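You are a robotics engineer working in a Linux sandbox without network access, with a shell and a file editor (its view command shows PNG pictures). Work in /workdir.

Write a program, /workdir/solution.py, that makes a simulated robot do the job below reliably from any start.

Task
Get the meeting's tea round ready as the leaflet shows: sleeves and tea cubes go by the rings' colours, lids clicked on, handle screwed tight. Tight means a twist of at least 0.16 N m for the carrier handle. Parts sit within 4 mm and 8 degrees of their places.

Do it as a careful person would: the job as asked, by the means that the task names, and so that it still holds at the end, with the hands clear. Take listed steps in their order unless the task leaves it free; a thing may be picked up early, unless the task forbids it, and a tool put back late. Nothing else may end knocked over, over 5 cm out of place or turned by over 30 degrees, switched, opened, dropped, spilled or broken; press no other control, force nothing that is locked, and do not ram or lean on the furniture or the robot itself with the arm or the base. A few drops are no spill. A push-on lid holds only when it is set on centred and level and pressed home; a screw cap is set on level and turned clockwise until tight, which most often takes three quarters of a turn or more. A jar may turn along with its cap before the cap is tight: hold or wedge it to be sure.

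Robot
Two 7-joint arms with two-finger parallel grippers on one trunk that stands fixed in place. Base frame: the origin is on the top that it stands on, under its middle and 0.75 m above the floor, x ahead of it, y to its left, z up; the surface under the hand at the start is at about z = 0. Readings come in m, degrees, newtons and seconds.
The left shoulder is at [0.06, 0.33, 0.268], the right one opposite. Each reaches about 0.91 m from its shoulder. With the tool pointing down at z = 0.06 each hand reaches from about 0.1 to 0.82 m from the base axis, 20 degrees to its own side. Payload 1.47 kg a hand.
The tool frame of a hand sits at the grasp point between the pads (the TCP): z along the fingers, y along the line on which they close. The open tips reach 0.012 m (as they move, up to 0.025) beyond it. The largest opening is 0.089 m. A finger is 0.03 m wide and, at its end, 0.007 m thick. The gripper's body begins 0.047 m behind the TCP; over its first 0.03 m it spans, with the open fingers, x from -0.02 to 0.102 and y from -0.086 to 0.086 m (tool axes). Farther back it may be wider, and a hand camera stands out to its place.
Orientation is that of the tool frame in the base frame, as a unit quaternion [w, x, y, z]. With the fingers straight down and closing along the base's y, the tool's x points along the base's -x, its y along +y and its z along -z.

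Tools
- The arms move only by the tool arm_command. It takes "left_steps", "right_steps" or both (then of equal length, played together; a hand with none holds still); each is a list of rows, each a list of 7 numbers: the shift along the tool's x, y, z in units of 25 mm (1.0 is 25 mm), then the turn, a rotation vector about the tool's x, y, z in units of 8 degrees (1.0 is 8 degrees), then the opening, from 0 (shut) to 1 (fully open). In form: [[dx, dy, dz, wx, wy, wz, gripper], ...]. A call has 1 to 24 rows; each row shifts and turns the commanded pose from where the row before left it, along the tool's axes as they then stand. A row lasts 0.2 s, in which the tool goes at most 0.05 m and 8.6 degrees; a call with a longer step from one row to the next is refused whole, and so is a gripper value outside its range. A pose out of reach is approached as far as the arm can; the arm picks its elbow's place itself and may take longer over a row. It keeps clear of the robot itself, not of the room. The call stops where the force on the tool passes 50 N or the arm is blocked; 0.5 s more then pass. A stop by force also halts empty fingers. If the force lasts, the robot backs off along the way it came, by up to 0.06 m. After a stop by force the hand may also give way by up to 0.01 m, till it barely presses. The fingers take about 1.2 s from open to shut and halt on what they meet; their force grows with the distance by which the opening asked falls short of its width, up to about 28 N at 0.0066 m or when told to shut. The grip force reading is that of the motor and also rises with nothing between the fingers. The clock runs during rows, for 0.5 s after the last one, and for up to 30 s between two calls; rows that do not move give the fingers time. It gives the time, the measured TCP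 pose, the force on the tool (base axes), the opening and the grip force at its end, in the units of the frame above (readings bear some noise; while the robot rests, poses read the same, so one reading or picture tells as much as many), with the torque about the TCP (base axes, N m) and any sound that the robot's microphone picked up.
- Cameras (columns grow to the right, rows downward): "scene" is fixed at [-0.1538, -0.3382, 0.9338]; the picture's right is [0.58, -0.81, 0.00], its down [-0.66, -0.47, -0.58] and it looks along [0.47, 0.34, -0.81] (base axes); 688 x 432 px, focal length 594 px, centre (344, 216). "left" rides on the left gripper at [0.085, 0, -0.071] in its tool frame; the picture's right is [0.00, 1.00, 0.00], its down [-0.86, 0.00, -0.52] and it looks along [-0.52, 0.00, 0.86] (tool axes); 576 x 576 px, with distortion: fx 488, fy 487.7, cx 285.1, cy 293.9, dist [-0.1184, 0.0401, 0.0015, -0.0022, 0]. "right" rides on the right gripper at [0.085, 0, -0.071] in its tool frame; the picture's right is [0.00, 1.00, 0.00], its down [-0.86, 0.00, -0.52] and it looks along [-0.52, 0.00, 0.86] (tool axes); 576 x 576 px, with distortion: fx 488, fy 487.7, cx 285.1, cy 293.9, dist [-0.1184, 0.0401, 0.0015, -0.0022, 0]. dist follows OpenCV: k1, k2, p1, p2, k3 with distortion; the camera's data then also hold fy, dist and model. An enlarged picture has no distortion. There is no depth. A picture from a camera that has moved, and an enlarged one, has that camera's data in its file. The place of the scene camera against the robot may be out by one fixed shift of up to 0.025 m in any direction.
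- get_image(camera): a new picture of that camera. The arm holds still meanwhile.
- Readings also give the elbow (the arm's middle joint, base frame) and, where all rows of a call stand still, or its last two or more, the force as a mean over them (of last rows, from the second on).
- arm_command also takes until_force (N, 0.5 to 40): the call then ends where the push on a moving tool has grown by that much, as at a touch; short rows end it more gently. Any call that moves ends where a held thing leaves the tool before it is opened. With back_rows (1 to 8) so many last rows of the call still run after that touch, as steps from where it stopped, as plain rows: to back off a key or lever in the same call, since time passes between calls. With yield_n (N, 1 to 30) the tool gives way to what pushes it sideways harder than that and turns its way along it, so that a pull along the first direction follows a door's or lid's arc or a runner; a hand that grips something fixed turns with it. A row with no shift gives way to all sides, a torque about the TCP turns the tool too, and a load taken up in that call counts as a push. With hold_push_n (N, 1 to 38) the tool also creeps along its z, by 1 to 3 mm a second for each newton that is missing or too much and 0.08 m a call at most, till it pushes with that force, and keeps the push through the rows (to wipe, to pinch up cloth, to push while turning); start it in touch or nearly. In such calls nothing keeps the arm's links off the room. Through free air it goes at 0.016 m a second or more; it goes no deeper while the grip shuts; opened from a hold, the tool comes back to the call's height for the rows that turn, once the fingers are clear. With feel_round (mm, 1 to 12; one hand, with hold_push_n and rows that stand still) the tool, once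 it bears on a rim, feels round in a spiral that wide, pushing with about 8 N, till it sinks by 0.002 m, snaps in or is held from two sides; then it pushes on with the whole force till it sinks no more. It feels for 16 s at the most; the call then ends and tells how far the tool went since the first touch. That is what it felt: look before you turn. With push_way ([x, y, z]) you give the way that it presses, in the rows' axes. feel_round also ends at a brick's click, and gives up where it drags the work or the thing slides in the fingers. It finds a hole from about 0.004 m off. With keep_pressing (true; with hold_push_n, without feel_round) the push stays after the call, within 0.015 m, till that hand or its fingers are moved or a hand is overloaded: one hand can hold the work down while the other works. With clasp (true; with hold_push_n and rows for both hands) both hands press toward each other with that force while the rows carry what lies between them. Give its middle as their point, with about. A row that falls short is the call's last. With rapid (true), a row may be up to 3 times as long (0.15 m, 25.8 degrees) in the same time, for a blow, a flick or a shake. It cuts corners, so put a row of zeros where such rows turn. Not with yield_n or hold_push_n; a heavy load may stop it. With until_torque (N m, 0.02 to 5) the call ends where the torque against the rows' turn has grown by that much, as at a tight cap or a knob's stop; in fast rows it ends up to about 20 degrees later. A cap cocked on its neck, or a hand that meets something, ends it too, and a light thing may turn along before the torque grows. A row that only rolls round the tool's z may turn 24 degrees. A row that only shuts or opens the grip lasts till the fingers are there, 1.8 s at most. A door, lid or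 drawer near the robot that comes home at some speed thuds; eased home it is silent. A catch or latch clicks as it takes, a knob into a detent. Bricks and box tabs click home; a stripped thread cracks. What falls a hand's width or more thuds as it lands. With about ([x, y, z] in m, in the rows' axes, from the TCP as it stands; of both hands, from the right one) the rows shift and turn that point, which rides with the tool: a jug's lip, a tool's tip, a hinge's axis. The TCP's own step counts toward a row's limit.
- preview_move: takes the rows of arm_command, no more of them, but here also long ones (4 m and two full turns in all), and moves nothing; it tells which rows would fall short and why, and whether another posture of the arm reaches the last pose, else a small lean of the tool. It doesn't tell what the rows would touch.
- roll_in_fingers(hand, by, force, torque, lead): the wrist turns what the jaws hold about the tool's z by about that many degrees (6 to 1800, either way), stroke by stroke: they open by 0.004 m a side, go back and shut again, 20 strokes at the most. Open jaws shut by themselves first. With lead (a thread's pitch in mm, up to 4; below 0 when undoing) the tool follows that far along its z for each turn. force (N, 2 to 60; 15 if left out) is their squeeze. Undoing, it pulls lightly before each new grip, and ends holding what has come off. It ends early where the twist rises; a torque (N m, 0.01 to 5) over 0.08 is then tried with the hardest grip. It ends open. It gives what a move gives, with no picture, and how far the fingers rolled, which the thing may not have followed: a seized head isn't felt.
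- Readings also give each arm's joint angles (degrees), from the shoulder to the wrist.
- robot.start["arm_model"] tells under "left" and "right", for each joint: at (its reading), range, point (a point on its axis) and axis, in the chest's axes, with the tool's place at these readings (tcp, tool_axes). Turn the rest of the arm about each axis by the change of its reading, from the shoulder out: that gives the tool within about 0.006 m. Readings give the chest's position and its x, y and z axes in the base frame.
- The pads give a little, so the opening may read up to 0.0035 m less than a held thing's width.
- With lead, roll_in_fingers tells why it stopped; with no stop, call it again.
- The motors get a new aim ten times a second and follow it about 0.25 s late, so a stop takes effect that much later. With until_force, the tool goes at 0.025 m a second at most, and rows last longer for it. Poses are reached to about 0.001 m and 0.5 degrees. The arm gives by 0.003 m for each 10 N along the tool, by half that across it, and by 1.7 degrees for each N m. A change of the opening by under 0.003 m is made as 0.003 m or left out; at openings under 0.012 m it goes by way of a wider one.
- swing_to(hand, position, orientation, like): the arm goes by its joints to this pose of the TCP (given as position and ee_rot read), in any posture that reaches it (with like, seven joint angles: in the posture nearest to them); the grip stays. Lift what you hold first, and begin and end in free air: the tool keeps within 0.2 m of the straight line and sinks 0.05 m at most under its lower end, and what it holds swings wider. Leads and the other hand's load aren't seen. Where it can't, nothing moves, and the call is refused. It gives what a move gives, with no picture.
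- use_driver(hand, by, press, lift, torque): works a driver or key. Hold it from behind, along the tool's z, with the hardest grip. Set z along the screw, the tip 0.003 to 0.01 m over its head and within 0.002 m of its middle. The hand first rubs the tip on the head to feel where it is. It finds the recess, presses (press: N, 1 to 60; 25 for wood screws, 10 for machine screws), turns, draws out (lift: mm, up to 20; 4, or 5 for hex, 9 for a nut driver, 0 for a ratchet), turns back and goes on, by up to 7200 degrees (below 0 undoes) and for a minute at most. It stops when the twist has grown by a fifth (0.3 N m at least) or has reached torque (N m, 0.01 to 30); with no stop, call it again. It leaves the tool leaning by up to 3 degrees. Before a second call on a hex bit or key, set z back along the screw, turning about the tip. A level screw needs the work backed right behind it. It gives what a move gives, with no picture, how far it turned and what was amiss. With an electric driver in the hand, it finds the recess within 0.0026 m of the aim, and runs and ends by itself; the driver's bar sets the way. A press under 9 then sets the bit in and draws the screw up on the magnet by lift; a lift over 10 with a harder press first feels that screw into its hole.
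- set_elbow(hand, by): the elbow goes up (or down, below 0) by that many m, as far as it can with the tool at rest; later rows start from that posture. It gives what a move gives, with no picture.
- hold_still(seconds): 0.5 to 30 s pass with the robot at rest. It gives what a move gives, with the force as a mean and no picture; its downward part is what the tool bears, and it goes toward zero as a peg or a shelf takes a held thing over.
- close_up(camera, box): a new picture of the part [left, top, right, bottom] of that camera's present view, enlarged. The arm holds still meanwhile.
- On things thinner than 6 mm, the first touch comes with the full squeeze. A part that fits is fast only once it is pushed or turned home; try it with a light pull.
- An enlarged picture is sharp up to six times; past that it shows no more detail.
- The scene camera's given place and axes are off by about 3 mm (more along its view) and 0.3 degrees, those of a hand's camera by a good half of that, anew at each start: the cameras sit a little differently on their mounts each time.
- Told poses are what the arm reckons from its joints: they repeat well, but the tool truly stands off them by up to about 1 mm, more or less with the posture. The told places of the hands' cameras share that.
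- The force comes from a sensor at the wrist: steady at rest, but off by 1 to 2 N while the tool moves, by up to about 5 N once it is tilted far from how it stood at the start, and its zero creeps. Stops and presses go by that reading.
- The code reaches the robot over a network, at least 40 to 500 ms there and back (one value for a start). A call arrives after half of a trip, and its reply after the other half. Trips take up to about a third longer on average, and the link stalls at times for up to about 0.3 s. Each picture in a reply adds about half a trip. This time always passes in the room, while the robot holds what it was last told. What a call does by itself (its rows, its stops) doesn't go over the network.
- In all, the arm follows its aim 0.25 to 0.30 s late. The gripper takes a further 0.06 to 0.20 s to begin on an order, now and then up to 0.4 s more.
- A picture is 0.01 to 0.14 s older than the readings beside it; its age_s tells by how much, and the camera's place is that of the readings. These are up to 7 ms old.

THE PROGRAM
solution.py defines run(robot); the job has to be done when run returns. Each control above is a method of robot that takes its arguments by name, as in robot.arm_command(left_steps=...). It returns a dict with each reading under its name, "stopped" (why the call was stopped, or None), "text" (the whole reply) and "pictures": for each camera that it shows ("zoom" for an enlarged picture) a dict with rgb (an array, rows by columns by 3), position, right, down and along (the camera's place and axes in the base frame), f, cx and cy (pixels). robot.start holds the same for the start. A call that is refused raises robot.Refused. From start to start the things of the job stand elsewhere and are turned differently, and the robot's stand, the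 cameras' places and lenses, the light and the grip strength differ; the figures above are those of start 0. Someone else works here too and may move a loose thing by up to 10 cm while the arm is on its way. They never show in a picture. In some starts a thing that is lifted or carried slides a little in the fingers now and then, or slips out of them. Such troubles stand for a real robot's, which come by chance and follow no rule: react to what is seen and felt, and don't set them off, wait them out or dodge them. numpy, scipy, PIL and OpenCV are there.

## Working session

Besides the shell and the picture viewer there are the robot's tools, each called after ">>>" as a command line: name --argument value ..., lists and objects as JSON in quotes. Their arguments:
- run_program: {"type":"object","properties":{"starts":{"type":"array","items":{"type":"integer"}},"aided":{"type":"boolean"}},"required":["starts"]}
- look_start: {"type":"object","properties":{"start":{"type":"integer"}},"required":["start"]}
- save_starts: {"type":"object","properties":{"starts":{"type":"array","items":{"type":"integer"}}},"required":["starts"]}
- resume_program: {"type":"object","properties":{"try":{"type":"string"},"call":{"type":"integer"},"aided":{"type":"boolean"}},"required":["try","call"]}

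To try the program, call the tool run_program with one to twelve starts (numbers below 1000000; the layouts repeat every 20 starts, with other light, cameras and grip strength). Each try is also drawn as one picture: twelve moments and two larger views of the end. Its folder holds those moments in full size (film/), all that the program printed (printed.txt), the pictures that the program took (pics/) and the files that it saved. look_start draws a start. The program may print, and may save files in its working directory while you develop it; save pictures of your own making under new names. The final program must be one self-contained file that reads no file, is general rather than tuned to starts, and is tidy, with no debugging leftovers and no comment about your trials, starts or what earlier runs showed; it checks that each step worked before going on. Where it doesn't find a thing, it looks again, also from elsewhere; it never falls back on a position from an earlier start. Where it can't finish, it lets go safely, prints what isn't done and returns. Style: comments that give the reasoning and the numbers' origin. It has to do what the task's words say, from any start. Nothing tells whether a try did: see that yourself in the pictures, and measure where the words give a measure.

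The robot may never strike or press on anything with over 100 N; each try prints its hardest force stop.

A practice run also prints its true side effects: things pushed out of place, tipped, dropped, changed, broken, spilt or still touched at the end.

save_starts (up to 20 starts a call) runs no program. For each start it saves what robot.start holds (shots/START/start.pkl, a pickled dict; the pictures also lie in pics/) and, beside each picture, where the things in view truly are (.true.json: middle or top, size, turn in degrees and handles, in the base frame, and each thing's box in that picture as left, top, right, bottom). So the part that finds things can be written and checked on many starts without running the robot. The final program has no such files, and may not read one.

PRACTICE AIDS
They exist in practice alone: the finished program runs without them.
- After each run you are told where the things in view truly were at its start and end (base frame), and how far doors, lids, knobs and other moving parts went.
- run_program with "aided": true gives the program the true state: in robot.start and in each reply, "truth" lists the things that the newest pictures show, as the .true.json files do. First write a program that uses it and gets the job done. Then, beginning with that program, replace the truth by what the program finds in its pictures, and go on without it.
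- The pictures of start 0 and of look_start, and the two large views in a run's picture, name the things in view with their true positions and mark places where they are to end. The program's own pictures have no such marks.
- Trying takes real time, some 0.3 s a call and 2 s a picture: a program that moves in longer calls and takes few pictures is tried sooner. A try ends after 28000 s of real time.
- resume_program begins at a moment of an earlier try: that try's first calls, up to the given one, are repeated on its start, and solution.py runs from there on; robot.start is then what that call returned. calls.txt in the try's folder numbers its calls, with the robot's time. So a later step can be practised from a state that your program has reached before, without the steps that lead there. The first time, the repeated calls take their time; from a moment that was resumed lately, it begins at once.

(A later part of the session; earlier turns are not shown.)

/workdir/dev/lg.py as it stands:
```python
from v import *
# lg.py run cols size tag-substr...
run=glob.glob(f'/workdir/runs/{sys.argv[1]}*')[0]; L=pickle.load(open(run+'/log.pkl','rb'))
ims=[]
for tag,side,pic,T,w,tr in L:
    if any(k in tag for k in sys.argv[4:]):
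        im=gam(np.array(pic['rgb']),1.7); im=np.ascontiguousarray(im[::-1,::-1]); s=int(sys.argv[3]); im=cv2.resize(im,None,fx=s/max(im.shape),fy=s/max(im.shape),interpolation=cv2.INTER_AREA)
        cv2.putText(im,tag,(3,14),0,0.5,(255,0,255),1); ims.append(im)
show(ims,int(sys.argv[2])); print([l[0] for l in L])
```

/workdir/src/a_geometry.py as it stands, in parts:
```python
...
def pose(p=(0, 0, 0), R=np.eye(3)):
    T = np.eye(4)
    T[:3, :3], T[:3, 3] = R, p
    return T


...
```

>>> run_program --starts '[0,20,40,80,100,6]' --aided true

```text
start 0: the program ran to its end; ended at 142 s after 88 calls; force stops 0; side effects: none; picture: runs/012_start0/film.png
truly, at the start (base frame, m): green cup sleeve middle [0.357, 0.21, 0.022], turned -90.0 degrees; small tea cup middle [0.452, 0.305, 0.038], turned -90.0 degrees; green tea cube middle [0.288, -0.171, 0.02], turned 130.0 degrees; red cup sleeve middle [0.452, -0.11, 0.022], turned -90.0 degrees; small tea cup middle [0.237, -0.317, 0.038], turned 61.0 degrees; red tea cube middle [0.21, 0.183, 0.02], turned -133.0 degrees; yellow cup sleeve middle [0.357, -0.11, 0.022], turned -90.0 degrees; small tea cup middle [0.357, 0.305, 0.038], turned -90.0 degrees; yellow tea cube middle [0.247, 0.338, 0.02], turned 25.0 degrees; blue cup sleeve middle [0.452, 0.21, 0.022], turned -90.0 degrees; small tea cup middle [0.439, -0.192, 0.038], turned 75.0 degrees; blue tea cube middle [0.229, -0.119, 0.02], turned 124.0 degrees; room card middle [0.222, 0.1, 0.031], turned -90.0 degrees; cup lid middle [0.452, 0.4, 0.017], turned -90.0 degrees; cup lid middle [0.482, -0.305, 0.017], turned 180.0 degrees; cup lid middle [0.345, 0.388, 0.017], turned -179.0 degrees
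truly, at the end (base frame, m): green cup sleeve middle [0.357, 0.21, 0.022], turned -91.0 degrees; small tea cup middle [0.453, 0.305, 0.038], turned -90.0 degrees; green tea cube middle [0.288, -0.171, 0.02], turned 130.0 degrees; red cup sleeve middle [0.451, -0.11, 0.022], turned -89.0 degrees; small tea cup middle [0.236, -0.316, 0.038], turned 60.0 degrees; red tea cube middle [0.21, 0.183, 0.02], turned -133.0 degrees; yellow cup sleeve middle [0.357, -0.11, 0.022], turned -90.0 degrees; small tea cup middle [0.357, 0.305, 0.038], turned -90.0 degrees; yellow tea cube middle [0.247, 0.338, 0.02], turned 25.0 degrees; blue cup sleeve middle [0.452, 0.21, 0.022], turned -90.0 degrees; small tea cup middle [0.44, -0.192, 0.038], turned 76.0 degrees; blue tea cube middle [0.229, -0.119, 0.02], turned 124.0 degrees; room card middle [0.222, 0.1, 0.031], turned -90.0 degrees; cup lid middle [0.452, 0.4, 0.017], turned -90.0 degrees; cup lid middle [0.345, 0.388, 0.017], turned -179.0 degrees; cup lid middle [0.352, -0.251, 0.017], turned 0.0 degrees
.1] M[0.0, -0.02, 0.0] stop=stopped in row 3 (right hand): the held thing left the tool; the commanded pose is now the measured one {'stopped in row 3 (right hand)': 'the held thing left the tool; the commanded pose is now the measured one'}
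sleeve red lift: t85 p[451.9, -109.9, 81.7] tip60.3 w57.2 gf0.5 F[-0.3, -0.2, 0.1] M[0.03, -0.04, 0.0] stop=None 
     sleeve red lifted red cup sleeve [452.0, -110.0, 62.0] yaw -90.0 tilt 0
shake: t88 p[452.4, -110.9, 81.5] tip60.1 w57.2 gf0.1 F[-0.2, -0.5, 0.2] M[0.08, -0.02, 0.0] stop=None 
down: t90 p[451.7, -109.6, 42.9] tip21.5 w57.2 gf0.9 F[0.1, -0.4, 0.3] M[0.06, 0.03, 0.0] stop=None 
     sleeve red after red cup sleeve [451.0, -110.0, 22.0] yaw -89.0 tilt 0
cup c3 ask 54.0: t100 p[438.8, -191.9, 78.9] tip57.2 w55.6 gf5.6 F[-0.5, -0.6, 3.4] M[0.04, 0.05, 0.01] stop=None 
cup c3 lift: t101 p[438.9, -192.1, 116.0] tip94.2 w55.2 gf4.5 F[0.3, -0.2, 0.0] M[0.03, 0.05, -0.01] stop=None 
     cup c3 lifted small tea cup [439.0, -192.0, 75.0] yaw 75.0 tilt 0
shake: t103 p[438.8, -191.9, 116.1] tip94.3 w55.2 gf4.8 F[0.2, -0.5, 0.4] M[0.09, 0.04, -0.01] stop=None 
down: t106 p[439.1, -191.9, 78.8] tip57.0 w55.2 gf4.9 F[0.1, -0.5, 0.7] M[0.02, 0.0, 0.0] stop=None 
     cup c3 after small tea cup [440.0, -192.0, 38.0] yaw 76.0 tilt 0
sleeve yellow ask 55.0: t115 p[357.1, -110.0, 42.3] tip20.8 w56.4 gf3.1 F[-0.6, -0.8, 2.5] M[0.11, -0.04, -0.02] stop=None 
sleeve yellow lift: t116 p[356.4, -110.7, 80.8] tip59.2 w56.0 gf1.9 F[0.2, -0.5, 0.6] M[0.07, 0.04, -0.01] stop=None 
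     sleeve yellow lifted yellow cup sleeve [357.0, -111.0, 61.0] yaw -90.0 tilt 0
shake: t118 p[356.7, -110.8, 81.0] tip59.4 w56.0 gf2.4 F[-0.1, -0.6, 0.8] M[0.09, -0.01, 0.0] stop=None 
down: t121 p[356.8, -109.3, 43.2] tip21.6 w56.0 gf2.2 F[0.0, -0.2, 0.3] M[0.03, 0.01, 0.0] stop=None 
     sleeve yellow after yellow cup sleeve [357.0, -110.0, 22.0] yaw -90.0 tilt 0
cup c4 ask 51.0: t132 p[237.8, -316.9, 78.1] tip55.9 w52.8 gf7.0 F[-1.3, -0.7, 4.0] M[0.12, 0.0, 0.0] stop=None 
cup c4 lift: t133 p[236.4, -316.8, 117.3] tip95.1 w52.8 gf5.3 F[0.0, -0.3, 0.2] M[0.06, 0.0, -0.01] stop=None 
     cup c4 lifted small tea cup [236.0, -316.0, 77.0] yaw 60.0 tilt 0
shake: t136 p[236.6, -317.1, 116.4] tip94.2 w52.8 gf5.4 F[-0.2, -0.3, 0.3] M[0.05, -0.03, 0.0] stop=None 
down: t138 p[236.8, -316.9, 78.5] tip56.3 w52.8 gf6.1 F[0.1, -0.4, 0.6] M[0.06, 0.02, 0.0] stop=None 
     cup c4 after small tea cup [236.0, -316.0, 38.0] yaw 60.0 tilt 0
real 200.10787892341614

start 20: the program ran to its end; ended at 116 s after 80 calls; force stops 0; side effects: none; picture: runs/012_start20/film.png
truly, at the start (base frame, m): green cup sleeve middle [0.357, 0.21, 0.022], turned -90.0 degrees; small tea cup middle [0.452, 0.305, 0.038], turned -90.0 degrees; green tea cube middle [0.288, -0.171, 0.02], turned 131.0 degrees; red cup sleeve middle [0.452, -0.11, 0.022], turned -90.0 degrees; small tea cup middle [0.237, -0.317, 0.038], turned 61.0 degrees; red tea cube middle [0.21, 0.183, 0.02], turned -133.0 degrees; yellow cup sleeve middle [0.357, -0.11, 0.022], turned -90.0 degrees; small tea cup middle [0.357, 0.305, 0.038], turned -90.0 degrees; yellow tea cube middle [0.247, 0.338, 0.02], turned 25.0 degrees; blue cup sleeve middle [0.452, 0.21, 0.022], turned -90.0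 degrees; small tea cup middle [0.439, -0.192, 0.038], turned 75.0 degrees; blue tea cube middle [0.229, -0.119, 0.02], turned 124.0 degrees; room card middle [0.222, 0.1, 0.031], turned -90.0 degrees; cup lid middle [0.452, 0.4, 0.017], turned -90.0 degrees; cup lid middle [0.482, -0.305, 0.017], turned -180.0 degrees; cup lid middle [0.345, 0.388, 0.017], turned -179.0 degrees
truly, at the end (base frame, m): green cup sleeve middle [0.359, 0.208, 0.022], turned -91.0 degrees; small tea cup middle [0.46, 0.298, 0.038], turned -90.0 degrees; green tea cube middle [0.288, -0.171, 0.02], turned 131.0 degrees; red cup sleeve middle [0.45, -0.11, 0.022], turned -90.0 degrees; small tea cup middle [0.228, -0.325, 0.038], turned 60.0 degrees; red tea cube middle [0.21, 0.183, 0.02], turned -133.0 degrees; yellow cup sleeve middle [0.357, -0.11, 0.022], turned -89.0 degrees; small tea cup middle [0.364, 0.298, 0.038], turned -90.0 degrees; yellow tea cube middle [0.247, 0.338, 0.02], turned 25.0 degrees; blue cup sleeve middle [0.454, 0.209, 0.022], turned -91.0 degrees; small tea cup middle [0.432, -0.199, 0.038], turned 77.0 degrees; blue tea cube middle [0.229, -0.119, 0.02], turned 124.0 degrees; room card middle [0.222, 0.1, 0.031], turned -90.0 degrees; cup lid middle [0.452, 0.4, 0.017], turned -90.0 degrees; cup lid middle [0.482, -0.305, 0.017], turned -180.0 degrees; cup lid middle [0.345, 0.388, 0.017], turned -179.0 degrees
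d by as much as was asked; the commanded pose now lies on the row's line, as far along as the tool got"}
     sleeve red after red cup sleeve [450.0, -111.0, 22.0] yaw -90.0 tilt 0
cup c3 ask 0.0: t83 p[422.3, -211.1, 85.7] tip61.0 w7.2 gf28.3 F[-2.0, -1.4, 7.4] M[0.04, -0.15, 0.0] stop=None 
cup c3 lift: t84 p[419.4, -209.8, 117.5] tip92.8 w7.2 gf27.6 F[-0.2, 0.0, 0.1] M[-0.01, -0.02, 0.0] stop=None 
     cup c3 lifted small tea cup [434.0, -195.0, 72.0] yaw 77.0 tilt 11
down: t87 p[419.8, -210.7, 86.6] tip61.9 w7.2 gf27.8 F[-0.2, 0.0, 0.8] M[-0.02, -0.04, 0.0] stop=stopped in row 2 (right hand): the force on the tool changed by as much as was asked; the commanded pose now lies on the row's line, as far along as the tool got {'stopped in row 2 (right hand)': "the force on the tool changed by as much as was asked; the commanded pose now lies on the row's line, as far along as the tool got"}
     cup c3 after small tea cup [432.0, -199.0, 38.0] yaw 77.0 tilt 0
sleeve yellow ask 6.0: t95 p[338.8, -127.4, 46.0] tip21.2 w8.0 gf4.7 F[-0.1, 0.4, 1.1] M[0.06, -0.06, 0.02] stop=None 
sleeve yellow lift: t96 p[338.9, -128.3, 85.7] tip61.0 w6.4 gf1.7 F[-0.2, 0.1, 0.0] M[0.0, -0.02, 0.01] stop=stopped in row 3 (right hand): the held thing left the tool; the commanded pose is now the measured one {'stopped in row 3 (right hand)': 'the held thing left the tool; the commanded pose is now the measured one'}
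     sleeve yellow lifted yellow cup sleeve [356.0, -111.0, 59.0] yaw -89.0 tilt 7
down: t99 p[338.8, -128.0, 47.1] tip22.3 w7.6 gf3.4 F[-0.6, 0.5, 1.4] M[0.03, -0.06, 0.03] stop=None 
     sleeve yellow after yellow cup sleeve [357.0, -110.0, 22.0] yaw -89.0 tilt 0
cup c4 ask 6.0: t109 p[218.7, -335.6, 82.7] tip58.0 w7.2 gf20.6 F[0.3, 0.7, 2.4] M[0.11, -0.13, 0.01] stop=None 
cup c4 lift: t110 p[218.4, -336.1, 120.9] tip96.2 w6.4 gf19.2 F[-0.2, 0.1, 0.0] M[-0.02, -0.03, 0.0] stop=None 
     cup c4 lifted small tea cup [233.0, -321.0, 74.0] yaw 60.0 tilt 11
down: t113 p[217.8, -336.6, 88.5] tip63.8 w6.0 gf19.5 F[0.0, -0.1, 0.0] M[0.02, 0.01, 0.0] stop=stopped in row 2 (right hand): the force on the tool changed by as much as was asked; the commanded pose now lies on the row's line, as far along as the tool got {'stopped in row 2 (right hand)': "the force on the tool changed by as much as was asked; the commanded pose now lies on the row's line, as far along as the tool got"}
     cup c4 after small tea cup [228.0, -325.0, 38.0] yaw 60.0 tilt 0
real 185.62955713272095

start 40: the program ran to its end; ended at 44 s after 30 calls; force stops 0; side effects: none; picture: runs/012_start40/film.png
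truly, at the start (base frame, m): green cup sleeve middle [0.357, 0.21, 0.022], turned -90.0 degrees; small tea cup middle [0.452, 0.305, 0.038], turned -90.0 degrees; green tea cube middle [0.288, -0.171, 0.02], turned 130.0 degrees; red cup sleeve middle [0.452, -0.11, 0.022], turned -90.0 degrees; small tea cup middle [0.237, -0.317, 0.038], turned 61.0 degrees; red tea cube middle [0.21, 0.183, 0.02], turned -133.0 degrees; yellow cup sleeve middle [0.357, -0.11, 0.022], turned -90.0 degrees; small tea cup middle [0.357, 0.305, 0.038], turned -90.0 degrees; yellow tea cube middle [0.247, 0.338, 0.02], turned 25.0 degrees; blue cup sleeve middle [0.452, 0.21, 0.022], turned -90.0 degrees; small tea cup middle [0.439, -0.192, 0.038], turned 75.0 degrees; blue tea cube middle [0.229, -0.119, 0.02], turned 124.0 degrees; room card middle [0.222, 0.1, 0.031], turned -90.0 degrees; cup lid middle [0.452, 0.4, 0.017], turned -90.0 degrees; cup lid middle [0.482, -0.305, 0.017], turned 180.0 degrees; cup lid middle [0.345, 0.388, 0.017], turned -179.0 degrees
truly, at the end (base frame, m): green cup sleeve middle [0.357, 0.209, 0.022], turned -90.0 degrees; small tea cup middle [0.452, 0.304, 0.038], turned -90.0 degrees; green tea cube middle [0.288, -0.172, 0.02], turned 130.0 degrees; red cup sleeve middle [0.452, -0.111, 0.022], turned -90.0 degrees; small tea cup middle [0.237, -0.318, 0.038], turned 61.0 degrees; red tea cube middle [0.21, 0.182, 0.02], turned -133.0 degrees; yellow cup sleeve middle [0.357, -0.111, 0.022], turned -90.0 degrees; small tea cup middle [0.357, 0.304, 0.038], turned -90.0 degrees; yellow tea cube middle [0.247, 0.337, 0.02], turned 25.0 degrees; blue cup sleeve middle [0.452, 0.209, 0.022], turned -90.0 degrees; small tea cup middle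 [0.439, -0.193, 0.038], turned 75.0 degrees; blue tea cube middle [0.229, -0.12, 0.02], turned 124.0 degrees; room card middle [0.28, 0.049, 0.059], turned -90.0 degrees; cup lid middle [0.452, 0.399, 0.017], turned -90.0 degrees; cup lid middle [0.482, -0.306, 0.017], turned -180.0 degrees; cup lid middle [0.345, 0.387, 0.017], turned -179.0 degrees
force on the tool changed by as much as was asked; the commanded pose now lies on the row's line, as far along as the tool got {'stopped in row 6 (left hand)': "the force on the tool changed by as much as was asked; the commanded pose now lies on the row's line, as far along as the tool got"}
     card touch 1 room card [283.0, 52.0, 70.0] yaw -90.0 tilt 0
feel: t30 p[282.4, 50.7, 88.1] tip63.5 w4.0 gf25.7 F[-0.2, 0.0, 0.3] M[0.02, -0.02, 0.01] stop=stopped in row 10 (left hand): it sank and bears again, or is held from two sides; the commanded pose is now the measured one {'the left tool went since the first touch': [-0.0007, -0.0009, -0.0104], 'stopped in row 10 (left hand)': 'it sank and bears again, or is held from two sides; the commanded pose is now the measured one'}
      >> the left tool went since the first touch: [-0.0007, -0.0009, -0.0104] | stopped in row 10 (left hand): it sank and bears again, or is held from two sides; the commanded pose is now the measured one
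     card felt 1 room card [282.0, 50.0, 59.0] yaw -90.0 tilt 0
out: t31 p[282.2, 50.8, 118.8] tip94.2 w4.0 gf25.9 F[-0.8, -0.1, -0.6] M[0.02, -0.1, 0.01] stop=None 
     card over 2 room card [279.0, 50.0, 76.0] yaw -90.0 tilt 0
card touch: t34 p[280.5, 49.7, 99.1] tip74.5 w4.0 gf25.9 F[0.6, -0.3, 0.3] M[0.04, -0.08, 0.01] stop=stopped in row 5 (left hand): the force on the tool changed by as much as was asked; the commanded pose now lies on the row's line, as far along as the tool got {'stopped in row 5 (left hand)': "the force on the tool changed by as much as was asked; the commanded pose now lies on the row's line, as far along as the tool got"}
     card touch 2 room card [280.0, 50.0, 70.0] yaw -90.0 tilt 0
feel: t41 p[280.5, 49.2, 88.1] tip63.5 w4.0 gf26.0 F[-0.4, 0.3, 1.0] M[0.01, -0.03, 0.01] stop=stopped in row 10 (left hand): it sank and bears again, or is held from two sides; the commanded pose is now the measured one {'the left tool went since the first touch': [-0.0001, -0.0005, -0.0107], 'stopped in row 10 (left hand)': 'it sank and bears again, or is held from two sides; the commanded pose is now the measured one'}
      >> the left tool went since the first touch: [-0.0001, -0.0005, -0.0107] | stopped in row 10 (left hand): it sank and bears again, or is held from two sides; the commanded pose is now the measured one
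     card felt 2 room card [280.0, 49.0, 59.0] yaw -90.0 tilt 0
     card after room card [280.0, 49.0, 59.0] yaw -90.0 tilt 0
real 109.02729797363281

start 80: the program ran to its end; ended at 133 s after 83 calls; force stops 0; side effects: none; picture: runs/012_start80/film.png
truly, at the start (base frame, m): green cup sleeve middle [0.357, 0.21, 0.022], turned -90.0 degrees; small tea cup middle [0.452, 0.305, 0.038], turned -90.0 degrees; green tea cube middle [0.288, -0.171, 0.02], turned 130.0 degrees; red cup sleeve middle [0.452, -0.11, 0.022], turned -90.0 degrees; small tea cup middle [0.237, -0.317, 0.038], turned 61.0 degrees; red tea cube middle [0.21, 0.183, 0.02], turned -133.0 degrees; yellow cup sleeve middle [0.357, -0.11, 0.022], turned -90.0 degrees; small tea cup middle [0.357, 0.305, 0.038], turned -90.0 degrees; yellow tea cube middle [0.247, 0.338, 0.02], turned 25.0 degrees; blue cup sleeve middle [0.452, 0.21, 0.022], turned -90.0 degrees; small tea cup middle [0.439, -0.192, 0.038], turned 75.0 degrees; blue tea cube middle [0.229, -0.119, 0.02], turned 124.0 degrees; room card middle [0.222, 0.1, 0.031], turned -90.0 degrees; cup lid middle [0.452, 0.4, 0.017], turned -90.0 degrees; cup lid middle [0.482, -0.305, 0.017], turned 180.0 degrees; cup lid middle [0.345, 0.388, 0.017], turned -179.0 degrees
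truly, at the end (base frame, m): green cup sleeve middle [0.357, 0.21, 0.022], turned -90.0 degrees; small tea cup middle [0.335, 0.097, 0.044], turned -91.0 degrees; green tea cube middle [0.288, -0.171, 0.02], turned 130.0 degrees; red cup sleeve middle [0.452, -0.11, 0.022], turned -90.0 degrees; small tea cup middle [0.237, -0.317, 0.038], turned 61.0 degrees; yellow cup sleeve middle [0.357, -0.11, 0.022], turned -90.0 degrees; small tea cup middle [0.299, 0.278, 0.038], turned -89.0 degrees; small tea cup middle [0.439, -0.192, 0.038], turned 75.0 degrees; blue tea cube middle [0.229, -0.119, 0.02], turned 124.0 degrees; room card middle [0.222, 0.1, 0.031], turned -90.0 degrees; cup lid middle [0.335, 0.097, 0.078], turned -100.0 degrees; cup lid middle [0.482, -0.305, 0.017], turned 180.0 degrees; cup lid middle [0.433, 0.096, 0.045], turned 171.0 degrees; cup lid middle [0.352, -0.251, 0.017], turned 0.0 degrees; carrier handle middle [0.24, 0.029, 0.023], turned -24.0 degrees; cup carrier middle [0.376, 0.05, 0.029], turned -90.0 degrees
334.0, 98.0, 44.0] yaw -90.0 tilt 0
     cube in yellow tea cube [335.0, 97.0, 63.0] yaw 0.0 tilt 0
cube open: t102 p[334.5, 97.3, 95.2] tip70.4 w27.2 gf0.1 F[-0.4, -0.4, 0.1] M[0.05, -0.06, 0.01] stop=None 
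      >> 
     cube open small tea cup [334.0, 98.0, 44.0] yaw -90.0 tilt 0
     cube open yellow tea cube [335.0, 97.0, 31.0] yaw 1.0 tilt 0
     cube after small tea cup [334.0, 98.0, 44.0] yaw -90.0 tilt 0
     cube after yellow tea cube [335.0, 97.0, 31.0] yaw 1.0 tilt 0
lid ask 48.0: t112 p[452.2, 400.3, 38.5] tip16.2 w52.0 gf18.0 F[-0.5, 0.0, 0.4] M[0.0, -0.05, 0.01] stop=None 
lid lift: t113 p[452.4, 400.3, 131.1] tip108.8 w52.0 gf17.7 F[-0.2, -0.2, 0.0] M[0.02, -0.03, 0.0] stop=None 
lid touch: t118 p[334.9, 97.8, 100.4] tip78.1 w52.0 gf17.7 F[-0.2, -0.3, 1.2] M[0.01, -0.05, 0.0] stop=stopped in row 7 (left hand): the force on the tool changed by as much as was asked; the commanded pose now lies on the row's line, as far along as the tool got {'stopped in row 7 (left hand)': "the force on the tool changed by as much as was asked; the commanded pose now lies on the row's line, as far along as the tool got"}
     lid touch small tea cup [335.0, 97.0, 44.0] yaw -90.0 tilt 0
     lid touch yellow tea cube [335.0, 97.0, 31.0] yaw 1.0 tilt 0
     lid touch cup lid [335.0, 98.0, 79.0] yaw -100.0 tilt 0
lid press 5: t120 p[335.1, 97.3, 99.9] tip77.6 w52.0 gf17.5 F[-0.6, -0.2, 5.1] M[0.01, -0.04, 0.01] stop=None 
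      >> 
lid press 10: t122 p[335.3, 96.4, 99.8] tip77.5 w52.0 gf17.6 F[-1.0, 1.3, 10.0] M[0.1, -0.01, 0.01] stop=None 
      >> 
lid press 15: t124 p[335.2, 96.8, 98.7] tip76.4 w52.0 gf17.9 F[-2.5, 2.9, 14.8] M[0.18, 0.05, -0.01] stop=None {'heard': 'snap'}
      >> heard: snap
lid press 20: t126 p[335.4, 96.6, 98.6] tip76.3 w52.0 gf18.1 F[-4.1, 4.6, 20.1] M[0.25, 0.05, -0.01] stop=None 
      >> 
lid press 26: t128 p[335.8, 96.6, 97.6] tip75.3 w52.0 gf16.2 F[-5.6, 4.9, 25.1] M[0.26, 0.15, 0.0] stop=None 
      >> 
lid press 32: t129 p[335.9, 96.4, 97.3] tip75.0 w52.0 gf16.3 F[-7.1, 7.4, 32.6] M[0.36, 0.14, 0.02] stop=None 
      >> 
     lid pressed small tea cup [335.0, 97.0, 43.0] yaw -90.0 tilt 1
     lid pressed yellow tea cube [336.0, 96.0, 30.0] yaw 0.0 tilt 1
     lid pressed cup lid [336.0, 96.0, 77.0] yaw -100.0 tilt 0
     lid after small tea cup [335.0, 97.0, 44.0] yaw -91.0 tilt 0
     lid after yellow tea cube [336.0, 96.0, 31.0] yaw 0.0 tilt 0
     lid after cup lid [335.0, 97.0, 78.0] yaw -100.0 tilt 0
real 241.73468232154846

start 100: the program ran to its end; ended at 106 s after 59 calls; force stops 0; side effects: none; picture: runs/012_start100/film.png
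truly, at the start (base frame, m): green cup sleeve middle [0.357, 0.21, 0.022], turned -90.0 degrees; small tea cup middle [0.452, 0.305, 0.038], turned -90.0 degrees; green tea cube middle [0.288, -0.171, 0.02], turned 130.0 degrees; red cup sleeve middle [0.452, -0.11, 0.022], turned -90.0 degrees; small tea cup middle [0.237, -0.317, 0.038], turned 61.0 degrees; red tea cube middle [0.21, 0.183, 0.02], turned -133.0 degrees; yellow cup sleeve middle [0.357, -0.11, 0.022], turned -90.0 degrees; small tea cup middle [0.357, 0.305, 0.038], turned -90.0 degrees; yellow tea cube middle [0.247, 0.338, 0.02], turned 25.0 degrees; blue cup sleeve middle [0.452, 0.21, 0.022], turned -90.0 degrees; small tea cup middle [0.439, -0.192, 0.038], turned 75.0 degrees; blue tea cube middle [0.229, -0.119, 0.02], turned 124.0 degrees; room card middle [0.222, 0.1, 0.031], turned -90.0 degrees; cup lid middle [0.452, 0.4, 0.017], turned -90.0 degrees; cup lid middle [0.482, -0.305, 0.017], turned 180.0 degrees; cup lid middle [0.345, 0.388, 0.017], turned -179.0 degrees
truly, at the end (base frame, m): green cup sleeve middle [0.357, 0.21, 0.022], turned -90.0 degrees; small tea cup middle [0.336, 0.098, 0.044], turned -90.0 degrees; green tea cube middle [0.288, -0.171, 0.02], turned 130.0 degrees; red cup sleeve middle [0.452, -0.11, 0.022], turned -90.0 degrees; small tea cup middle [0.237, -0.317, 0.038], turned 61.0 degrees; red tea cube middle [0.21, 0.183, 0.02], turned -133.0 degrees; yellow cup sleeve middle [0.357, -0.11, 0.022], turned -90.0 degrees; small tea cup middle [0.431, 0.097, 0.044], turned -90.0 degrees; yellow tea cube middle [0.247, 0.338, 0.02], turned 25.0 degrees; small tea cup middle [0.439, -0.192, 0.038], turned 75.0 degrees; blue tea cube middle [0.229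, -0.119, 0.02], turned 124.0 degrees; room card middle [0.222, 0.1, 0.031], turned -90.0 degrees; cup lid middle [0.336, 0.098, 0.078], turned -100.0 degrees; cup lid middle [0.482, -0.305, 0.017], turned 180.0 degrees; cup lid middle [0.432, 0.1, 0.081], turned 172.0 degrees; cup lid middle [0.352, -0.251, 0.017], turned 0.0 degrees
p[452.3, 305.2, 77.4] tip56.2 w58.1 gf2.0 F[-0.6, 0.6, 0.9] M[-0.09, -0.02, -0.01] stop=None 
cup lift: t65 p[451.8, 304.2, 130.7] tip109.5 w58.1 gf2.6 F[0.0, 0.6, 0.1] M[-0.1, 0.02, 0.0] stop=None 
cup touch: t71 p[334.5, 98.5, 83.1] tip61.9 w58.1 gf1.9 F[-0.1, 0.3, -0.1] M[-0.05, 0.0, 0.0] stop=stopped in row 9 (left hand): the force on the tool changed by as much as was asked; the commanded pose now lies on the row's line, as far along as the tool got {'stopped in row 9 (left hand)': "the force on the tool changed by as much as was asked; the commanded pose now lies on the row's line, as far along as the tool got"}
     cup after small tea cup [334.0, 98.0, 44.0] yaw -90.0 tilt 0
lid ask 48.0: t81 p[451.9, 400.1, 38.9] tip16.5 w51.7 gf15.6 F[0.1, 0.5, 2.6] M[-0.16, 0.02, 0.0] stop=None 
lid lift: t83 p[451.7, 400.2, 131.9] tip109.5 w51.7 gf16.5 F[0.1, 0.6, -0.2] M[-0.1, 0.02, -0.01] stop=None 
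lid touch: t88 p[334.3, 100.9, 104.8] tip82.4 w51.7 gf15.9 F[0.4, 0.3, 1.4] M[-0.12, 0.0, 0.01] stop=stopped in row 6 (left hand): the force on the tool changed by as much as was asked; the commanded pose now lies on the row's line, as far along as the tool got {'stopped in row 6 (left hand)': "the force on the tool changed by as much as was asked; the commanded pose now lies on the row's line, as far along as the tool got"}
     lid touch small tea cup [334.0, 98.0, 44.0] yaw -90.0 tilt 0
     lid touch cup lid [335.0, 101.0, 82.0] yaw -100.0 tilt 0
lid press 5: t90 p[334.7, 100.8, 104.4] tip82.0 w51.7 gf16.3 F[0.0, 0.6, 4.3] M[-0.22, 0.05, 0.0] stop=None 
      >> 
lid press 10: t92 p[336.0, 99.4, 103.7] tip81.3 w51.7 gf16.5 F[-0.2, 0.5, 9.2] M[-0.3, 0.04, 0.0] stop=None 
      >> 
lid press 15: t94 p[336.3, 98.8, 102.8] tip80.5 w51.9 gf16.2 F[-3.7, 0.9, 16.2] M[-0.37, 0.16, 0.0] stop=None 
      >> 
lid press 20: t96 p[336.5, 98.7, 102.6] tip80.3 w51.9 gf16.4 F[-4.9, 1.4, 20.7] M[-0.41, 0.22, -0.01] stop=None 
      >> 
lid press 26: t99 p[335.7, 98.1, 98.0] tip75.7 w51.9 gf15.2 F[-4.6, -0.2, 16.8] M[-0.07, 0.14, 0.0] stop=None {'heard': 'snap'}
      >> heard: snap
lid press 32: t101 p[335.8, 97.6, 97.5] tip75.2 w51.9 gf15.8 F[-9.3, 2.8, 31.2] M[0.12, 0.32, 0.01] stop=None 
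      >> 
     lid pressed small tea cup [336.0, 98.0, 43.0] yaw -90.0 tilt 1
     lid pressed cup lid [336.0, 98.0, 77.0] yaw -100.0 tilt 1
     lid after small tea cup [336.0, 98.0, 44.0] yaw -90.0 tilt 0
     lid after cup lid [336.0, 98.0, 78.0] yaw -100.0 tilt 0
real 229.3901755809784

start 6: the program ran to its end; ended at 135 s after 23 calls; force stops 0; side effects: none; picture: runs/012_start6/film.png
truly, at the start (base frame, m): green cup sleeve middle [0.287, 0.166, 0.022], turned -74.0 degrees; small tea cup middle [0.427, 0.27, 0.038], turned -162.0 degrees; green tea cube middle [0.149, -0.188, 0.02], turned -96.0 degrees; red cup sleeve middle [0.393, -0.161, 0.022], turned 28.0 degrees; small tea cup middle [0.402, -0.255, 0.038], turned -90.0 degrees; red tea cube middle [0.143, 0.184, 0.02], turned -106.0 degrees; yellow cup sleeve middle [0.307, -0.16, 0.022], turned -90.0 degrees; small tea cup middle [0.194, 0.335, 0.038], turned 22.0 degrees; yellow tea cube middle [0.163, 0.254, 0.02], turned -135.0 degrees; blue cup sleeve middle [0.402, 0.16, 0.022], turned -90.0 degrees; small tea cup middle [0.202, -0.332, 0.038], turned -95.0 degrees; blue tea cube middle [0.166, -0.146, 0.02], turned 139.0 degrees; room card middle [0.172, 0.05, 0.031], turned -90.0 degrees; cup lid middle [0.403, 0.376, 0.017], turned -179.0 degrees; cup lid middle [0.389, -0.389, 0.017], turned -15.0 degrees; cup lid middle [0.31, 0.274, 0.017], turned 149.0 degrees
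truly, at the end (base frame, m): green cup sleeve middle [0.274, 0.189, 0.022], turned -73.0 degrees; small tea cup middle [0.412, 0.296, 0.038], turned -161.0 degrees; green tea cube middle [0.142, -0.167, 0.02], turned -95.0 degrees; red cup sleeve middle [0.386, -0.136, 0.022], turned 29.0 degrees; small tea cup middle [0.397, -0.23, 0.038], turned -89.0 degrees; red tea cube middle [0.13, 0.205, 0.02], turned -105.0 degrees; yellow cup sleeve middle [0.3, -0.136, 0.022], turned -89.0 degrees; small tea cup middle [0.178, 0.356, 0.038], turned 23.0 degrees; yellow tea cube middle [0.148, 0.275, 0.02], turned -134.0 degrees; blue cup sleeve middle [0.389, 0.185, 0.022], turned -89.0 degrees; small tea cup middle [0.198, -0.31, 0.038], turned -94.0 degrees; blue tea cube middle [0.159, -0.125, 0.02], turned 140.0 degrees; room card middle [0.159, 0.071, 0.031], turned -89.0 degrees; cup lid middle [0.386, 0.401, 0.017], turned -178.0 degrees; cup lid middle [0.386, -0.364, 0.017], turned -14.0 degrees; cup lid middle [0.295, 0.298, 0.017], turned 150.0 degrees
/workdir/runs/012_start6 2
handle
[173.5, -54.9, 7.1] 0.28048169815801677
handle ask 0.0: t15 p[173.4, -54.5, 136.2] tip111.6 w31.9 gf28.2 F[-0.1, -0.5, 0.1] M[0.09, 0.0, 0.01] stop=None 
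handle lift: t16 p[173.2, -55.2, 194.0] tip169.4 w31.9 gf27.8 F[0.1, 0.0, -0.5] M[0.0, 0.01, 0.0] stop=None 
touch: t23 p[332.4, -0.6, 168.0] tip143.4 w31.9 gf28.3 F[-0.2, -0.2, 0.4] M[0.06, 0.09, 0.01] stop=stopped in row 12 (right hand): the force on the tool changed by as much as was asked; the commanded pose now lies on the row's line, as far along as the tool got {'stopped in row 12 (right hand)': "the force on the tool changed by as much as was asked; the commanded pose now lies on the row's line, as far along as the tool got"}
feel: t40 p[334.1, -3.5, 167.5] tip142.9 w31.9 gf27.6 F[3.5, 6.2, 4.9] M[0.12, 0.0, -0.02] stop=None {'the right tool went since the first touch': [0.0015, -0.0031, -0.0004]}
      >> the right tool went since the first touch: [0.0015, -0.0031, -0.0004]
roll: t108 p[333.3, -5.8, 165.1] tip142.1 w47.5 gf0.1 F[0.0, 0.1, 0.1] M[-0.01, 0.0, 0.0] stop=None {'fingers rolled': 1050.0, 'strokes': 7}
      >> fingers rolled: 1050.0 | strokes: 7
roll: t131 p[333.5, -5.7, 165.3] tip142.3 w47.5 gf0.0 F[0.1, 0.0, -0.1] M[0.0, 0.03, 0.0] stop=the twist at the wrist rose to the torque asked for {'fingers rolled': 20.0, 'strokes': 2}
      >> fingers rolled: 20.0 | strokes: 2 | stopped: the twist at the wrist rose to the torque asked for
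real 342.42887020111084
```

```bash
cd /workdir; cat > dev/pr.sh <<'EOF'
#!/bin/bash
for r in "$@"; do echo "== $r"; sed -e "s/; the commanded pose.*//" -e "s/stopped in row [0-9]* ([a-z]* hand): //" -e "s/the force on the tool changed by as much as was asked/FORCE/" -e "s/ stop=None//" /workdir/runs/$r/printed.txt; done
EOF
chmod +x dev/pr.sh; dev/pr.sh 012_start0 | head -42;  dev/pr.sh 012_start40 | head -14; dev/pr.sh 012_start80 | head -30; dev/pr.sh 012_start100 | head -34
```

```text
== 012_start0
/workdir/runs/012_start0 2
dia
sleeve green ask 58.5: t16 p[356.9, 209.8, 42.2] tip21.7 w61.6 gf0.1 F[-0.2, 0.1, 0.1] M[-0.01, -0.03, 0.0] stop=the held thing left the tool
sleeve green lift: t17 p[356.6, 210.0, 81.9] tip60.8 w58.8 gf0.8 F[-0.2, 0.0, 0.1] M[0.02, -0.03, -0.02] 
     sleeve green lifted green cup sleeve [357.0, 210.0, 62.0] yaw -90.0 tilt 0
shake: t19 p[357.1, 210.3, 81.7] tip60.6 w58.8 gf0.8 F[-0.2, 0.1, 0.2] M[-0.01, -0.03, -0.01] 
down: t22 p[357.0, 209.6, 42.7] tip21.6 w58.8 gf1.1 F[0.1, 0.2, 0.3] M[-0.02, 0.01, 0.0] 
     sleeve green after green cup sleeve [357.0, 210.0, 22.0] yaw -91.0 tilt 0
cup c1 ask 59.0: t31 p[356.7, 304.4, 77.8] tip56.7 w58.8 gf0.8 F[0.0, 0.3, 0.2] M[-0.05, 0.01, 0.0] 
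cup c1 lift: t32 p[356.7, 305.4, 117.8] tip96.8 w59.2 gf1.4 F[-0.2, 0.4, 0.0] M[-0.04, -0.03, -0.02] 
     cup c1 lifted small tea cup [357.0, 305.0, 77.0] yaw -90.0 tilt 1
shake: t34 p[357.7, 305.2, 116.9] tip95.9 w59.2 gf1.5 F[-0.3, 0.1, 0.1] M[-0.01, -0.04, -0.01] 
down: t37 p[356.7, 305.0, 79.2] tip58.2 w59.2 gf1.7 F[-0.3, 0.3, 1.1] M[0.0, -0.1, 0.0] 
     cup c1 after small tea cup [357.0, 305.0, 38.0] yaw -90.0 tilt 0
sleeve blue ask 57.5: t46 p[451.3, 210.7, 41.8] tip20.5 w57.6 gf0.6 F[-0.2, 0.4, 1.2] M[-0.04, -0.02, 0.0] 
sleeve blue lift: t47 p[453.0, 209.9, 81.5] tip60.2 w57.6 gf1.0 F[-0.2, 0.1, 0.0] M[-0.01, -0.02, -0.02] 
     sleeve blue lifted blue cup sleeve [453.0, 210.0, 62.0] yaw -90.0 tilt 0
shake: t49 p[452.7, 209.9, 81.6] tip60.3 w57.6 gf0.9 F[-0.2, 0.1, 0.0] M[0.01, -0.04, -0.01] 
down: t52 p[452.4, 209.8, 42.3] tip21.0 w57.6 gf0.8 F[-0.2, 0.0, 0.0] M[0.0, -0.03, 0.0] 
     sleeve blue after blue cup sleeve [452.0, 210.0, 22.0] yaw -90.0 tilt 0
cup c2 ask 57.0: t61 p[452.6, 304.4, 77.3] tip55.9 w57.2 gf1.8 F[-0.3, 0.3, 1.3] M[-0.04, -0.05, 0.0] 
cup c2 lift: t62 p[451.7, 305.3, 117.6] tip96.2 w57.2 gf1.3 F[-0.6, 0.2, 0.0] M[-0.04, -0.08, -0.02] 
     cup c2 lifted small tea cup [452.0, 306.0, 78.0] yaw -90.0 tilt 1
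shake: t64 p[452.2, 305.8, 117.0] tip95.6 w57.2 gf1.1 F[-0.5, 0.2, 0.1] M[-0.03, -0.09, 0.0] 
down: t67 p[452.2, 304.2, 78.7] tip57.3 w57.2 gf1.5 F[-0.7, 0.2, 0.2] M[-0.04, -0.1, -0.01] 
     cup c2 after small tea cup [453.0, 305.0, 38.0] yaw -90.0 tilt 0
sleeve red ask 56.5: t84 p[452.1, -109.8, 41.8] tip22.1 w65.2 gf0.3 F[-0.1, 0.0, 0.1] M[0.0, -0.02, 0.0] stop=the held thing left the tool
sleeve red lift: t85 p[451.9, -109.9, 81.7] tip60.3 w57.2 gf0.5 F[-0.3, -0.2, 0.1] M[0.03, -0.04, 0.0] 
     sleeve red lifted red cup sleeve [452.0, -110.0, 62.0] yaw -90.0 tilt 0
shake: t88 p[452.4, -110.9, 81.5] tip60.1 w57.2 gf0.1 F[-0.2, -0.5, 0.2] M[0.08, -0.02, 0.0] 
down: t90 p[451.7, -109.6, 42.9] tip21.5 w57.2 gf0.9 F[0.1, -0.4, 0.3] M[0.06, 0.03, 0.0] 
     sleeve red after red cup sleeve [451.0, -110.0, 22.0] yaw -89.0 tilt 0
cup c3 ask 54.0: t100 p[438.8, -191.9, 78.9] tip57.2 w55.6 gf5.6 F[-0.5, -0.6, 3.4] M[0.04, 0.05, 0.01] 
cup c3 lift: t101 p[438.9, -192.1, 116.0] tip94.2 w55.2 gf4.5 F[0.3, -0.2, 0.0] M[0.03, 0.05, -0.01] 
     cup c3 lifted small tea cup [439.0, -192.0, 75.0] yaw 75.0 tilt 0
shake: t103 p[438.8, -191.9, 116.1] tip94.3 w55.2 gf4.8 F[0.2, -0.5, 0.4] M[0.09, 0.04, -0.01] 
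down: t106 p[439.1, -191.9, 78.8] tip57.0 w55.2 gf4.9 F[0.1, -0.5, 0.7] M[0.02, 0.0, 0.0] 
     cup c3 after small tea cup [440.0, -192.0, 38.0] yaw 76.0 tilt 0
sleeve yellow ask 55.0: t115 p[357.1, -110.0, 42.3] tip20.8 w56.4 gf3.1 F[-0.6, -0.8, 2.5] M[0.11, -0.04, -0.02] 
sleeve yellow lift: t116 p[356.4, -110.7, 80.8] tip59.2 w56.0 gf1.9 F[0.2, -0.5, 0.6] M[0.07, 0.04, -0.01] 
     sleeve yellow lifted yellow cup sleeve [357.0, -111.0, 61.0] yaw -90.0 tilt 0
== 012_start40
/workdir/runs/012_start40 2
card
card ask 0.0: t13 p[221.6, 100.2, 60.3] tip35.7 w4.0 gf25.8 F[0.1, -0.2, -0.4] M[0.03, -0.04, -0.01] 
card lift: t14 p[221.8, 99.6, 134.8] tip110.2 w4.0 gf25.5 F[-0.4, -0.1, -0.6] M[0.03, -0.04, 0.0] 
     card lifted room card [222.0, 100.0, 106.0] yaw -90.0 tilt 0
     card over 0 room card [283.0, 50.0, 77.0] yaw -90.0 tilt 0
card touch: t19 p[282.1, 50.2, 88.4] tip63.8 w4.0 gf25.8 F[-0.2, 0.1, 0.5] M[0.02, -0.03, 0.01] stop=FORCE
     card touch 0 room card [282.0, 50.0, 59.0] yaw -90.0 tilt 0
out: t20 p[281.9, 50.0, 118.1] tip93.5 w4.0 gf25.6 F[-0.1, -0.2, -0.4] M[0.04, 0.0, 0.0] 
     card over 1 room card [283.0, 52.0, 77.0] yaw -90.0 tilt 0
card touch: t24 p[282.9, 51.7, 98.8] tip74.2 w4.0 gf25.7 F[-0.8, -0.2, 0.1] M[0.03, -0.02, 0.02] stop=FORCE
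     card touch 1 room card [283.0, 52.0, 70.0] yaw -90.0 tilt 0
feel: t30 p[282.4, 50.7, 88.1] tip63.5 w4.0 gf25.7 F[-0.2, 0.0, 0.3] M[0.02, -0.02, 0.01] stop=it sank and bears again, or is held from two sides
== 012_start80
/workdir/runs/012_start80 2
cube
cup ask 57.0: t14 p[357.6, 304.9, 77.8] tip56.3 w56.8 gf0.1 F[-0.1, 0.1, -0.1] M[-0.02, -0.01, 0.01] 
cup lift: t16 p[356.7, 305.0, 130.3] tip108.8 w56.8 gf0.0 F[-0.2, 0.0, -0.2] M[0.0, -0.04, 0.01] 
cup touch: t21 p[430.9, 97.6, 75.5] tip54.0 w56.8 gf0.2 F[-0.2, 0.2, 0.2] M[-0.03, -0.03, 0.0] 
cube ask 21.0: t30 p[209.9, 182.6, 52.1] tip27.2 w24.0 gf17.8 F[0.0, -0.1, 0.4] M[0.02, 0.0, 0.01] 
cube lift: t32 p[210.0, 183.2, 135.1] tip110.2 w24.0 gf18.3 F[-0.3, 0.1, -0.2] M[-0.01, -0.04, 0.0] 
cube in: t37 p[430.1, 97.9, 101.3] tip76.4 w24.0 gf18.5 F[-0.1, -0.1, 0.2] M[0.0, -0.02, 0.01] 
     cube in red tea cube [430.0, 98.0, 69.0] yaw -90.0 tilt 1
cube open: t38 p[430.1, 97.9, 101.3] tip76.5 w27.2 gf0.0 F[-0.2, 0.0, 0.2] M[0.0, -0.02, 0.01] 
      >> 
     cube open red tea cube [430.0, 98.0, 26.0] yaw -91.0 tilt 0
     cube after red tea cube [430.0, 98.0, 26.0] yaw -91.0 tilt 0
lid ask 48.0: t47 p[345.4, 388.0, 37.8] tip15.5 w52.0 gf17.9 F[-0.2, -0.1, 0.1] M[0.0, -0.04, 0.01] 
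lid lift: t49 p[345.1, 387.8, 131.9] tip109.6 w52.0 gf17.9 F[-0.3, -0.1, -0.2] M[0.02, -0.04, 0.0] 
lid touch: t55 p[430.0, 97.9, 91.6] tip69.3 w52.0 gf17.9 F[-0.1, -0.2, 0.1] M[0.02, -0.01, 0.01] 
     lid touch red tea cube [430.0, 98.0, 26.0] yaw -91.0 tilt 0
     lid touch cup lid [430.0, 98.0, 70.0] yaw 171.0 tilt 0
lid press 5: t57 p[430.2, 97.7, 79.2] tip56.9 w52.0 gf17.2 F[-0.3, -0.3, 0.2] M[0.05, -0.04, 0.01] 
      >> 
lid press 10: t59 p[431.4, 96.9, 65.6] tip43.3 w52.0 gf18.0 F[-1.1, 1.2, 9.1] M[-0.22, 0.07, -0.01] 
      >> 
lid press 15: t60 p[432.4, 96.3, 65.4] tip43.1 w52.0 gf18.1 F[-2.3, -0.7, 15.0] M[0.42, 0.09, 0.04] 
      >> 
lid press 20: t62 p[433.0, 95.8, 65.1] tip42.8 w52.0 gf18.2 F[-4.4, 1.5, 20.1] M[-0.16, 0.16, -0.17] 
      >> 
lid press 26: t64 p[433.2, 95.7, 65.0] tip42.7 w52.0 gf18.4 F[-5.1, 2.0, 25.5] M[0.41, 0.07, 0.08] 
      >> 
lid press 32: t66 p[433.3, 95.6, 65.0] tip42.7 w52.0 gf18.2 F[-8.0, 4.7, 32.8] M[0.12, 0.29, -0.05] 
== 012_start100
/workdir/runs/012_start100 2
lid
cup ask 57.0: t15 p[356.4, 305.1, 78.2] tip57.0 w58.1 gf2.3 F[0.3, 0.0, 1.2] M[0.02, -0.03, 0.0] 
cup lift: t16 p[357.9, 304.7, 129.9] tip108.7 w58.1 gf2.5 F[0.0, 0.1, 0.2] M[-0.03, 0.0, 0.01] 
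cup touch: t22 p[430.2, 97.6, 82.6] tip61.4 w58.1 gf2.3 F[0.1, 0.2, 0.1] M[-0.03, 0.03, 0.01] stop=FORCE
     cup after small tea cup [431.0, 97.0, 44.0] yaw -90.0 tilt 0
lid ask 48.0: t32 p[344.8, 387.7, 38.8] tip16.4 w51.7 gf15.6 F[-0.1, 0.5, 0.2] M[-0.08, -0.01, 0.01] 
lid lift: t34 p[344.8, 388.3, 131.4] tip109.0 w51.7 gf16.0 F[0.0, 0.3, -0.1] M[-0.05, 0.01, 0.0] 
lid touch: t39 p[432.8, 97.6, 104.1] tip81.7 w51.7 gf15.8 F[-0.1, 0.2, 0.5] M[-0.05, 0.01, 0.0] stop=FORCE
     lid touch small tea cup [431.0, 97.0, 44.0] yaw -90.0 tilt 0
     lid touch cup lid [433.0, 98.0, 82.0] yaw 171.0 tilt 1
lid press 5: t41 p[433.4, 97.7, 102.9] tip80.5 w51.7 gf15.5 F[-0.8, 0.5, 5.0] M[-0.09, 0.09, 0.01] 
      >> 
lid press 10: t43 p[433.9, 97.8, 102.4] tip80.0 w51.7 gf16.1 F[-1.9, 2.1, 9.8] M[-0.05, 0.17, 0.02] 
      >> 
lid press 15: t45 p[434.3, 97.7, 102.2] tip79.8 w51.7 gf16.3 F[-4.6, 3.9, 16.5] M[0.02, 0.3, 0.03] 
      >> 
lid press 20: t47 p[434.5, 97.5, 102.1] tip79.7 w51.7 gf16.3 F[-5.6, 4.6, 18.9] M[0.03, 0.34, 0.03] 
      >> 
lid press 26: t49 p[434.8, 97.4, 101.8] tip79.4 w51.7 gf16.7 F[-9.0, 6.5, 27.0] M[0.08, 0.46, 0.05] 
      >> 
lid press 32: t51 p[434.9, 97.3, 101.6] tip79.3 w51.9 gf15.9 F[-9.8, 6.6, 31.0] M[0.05, 0.57, 0.04] 
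      >> 
     lid pressed small tea cup [431.0, 97.0, 43.0] yaw -91.0 tilt 1
     lid pressed cup lid [435.0, 97.0, 80.0] yaw 171.0 tilt 6
lid pull: t52 p[434.7, 97.5, 102.0] tip79.6 w51.7 gf16.6 F[-5.4, 4.2, 20.9] M[-0.08, 0.39, 0.03] 
     lid pulled small tea cup [431.0, 97.0, 43.0] yaw -91.0 tilt 1
     lid pulled cup lid [435.0, 98.0, 80.0] yaw 171.0 tilt 5
     lid after small tea cup [431.0, 97.0, 44.0] yaw -90.0 tilt 0
     lid after cup lid [432.0, 100.0, 81.0] yaw 172.0 tilt 4
cup ask 57.0: t64 p[452.3, 305.2, 77.4] tip56.2 w58.1 gf2.0 F[-0.6, 0.6, 0.9] M[-0.09, -0.02, -0.01] 
cup lift: t65 p[451.8, 304.2, 130.7] tip109.5 w58.1 gf2.6 F[0.0, 0.6, 0.1] M[-0.1, 0.02, 0.0] 
cup touch: t71 p[334.5, 98.5, 83.1] tip61.9 w58.1 gf1.9 F[-0.1, 0.3, -0.1] M[-0.05, 0.0, 0.0] stop=FORCE
```

```bash
cd /workdir/dev; python3 lg.py 012_start6 3 420 "handle" "rolled"; cat ../runs/012_start6/calls.txt
```

```text
['handle hover', 'handle lifted', 'handle over', 'handle touch', 'handle felt', 'rolled 0', 'rolled 1', 'handle after']
1 3.0 s swing_to
2 4.2 s hold_still
3 7.9 s swing_to
4 9.1 s hold_still
5 9.3 s get_image
6 11.3 s arm_command
7 12.8 s arm_command
8 14.8 s arm_command
9 16.4 s arm_command
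10 16.6 s get_image
11 19.1 s arm_command
12 19.3 s get_image
13 22.6 s arm_command
14 22.9 s get_image
15 40.4 s arm_command
16 40.7 s get_image
17 108.2 s roll_in_fingers
18 108.4 s get_image
19 131.3 s roll_in_fingers
20 131.6 s get_image
21 133.1 s arm_command
22 134.7 s arm_command
23 134.9 s get_image
```

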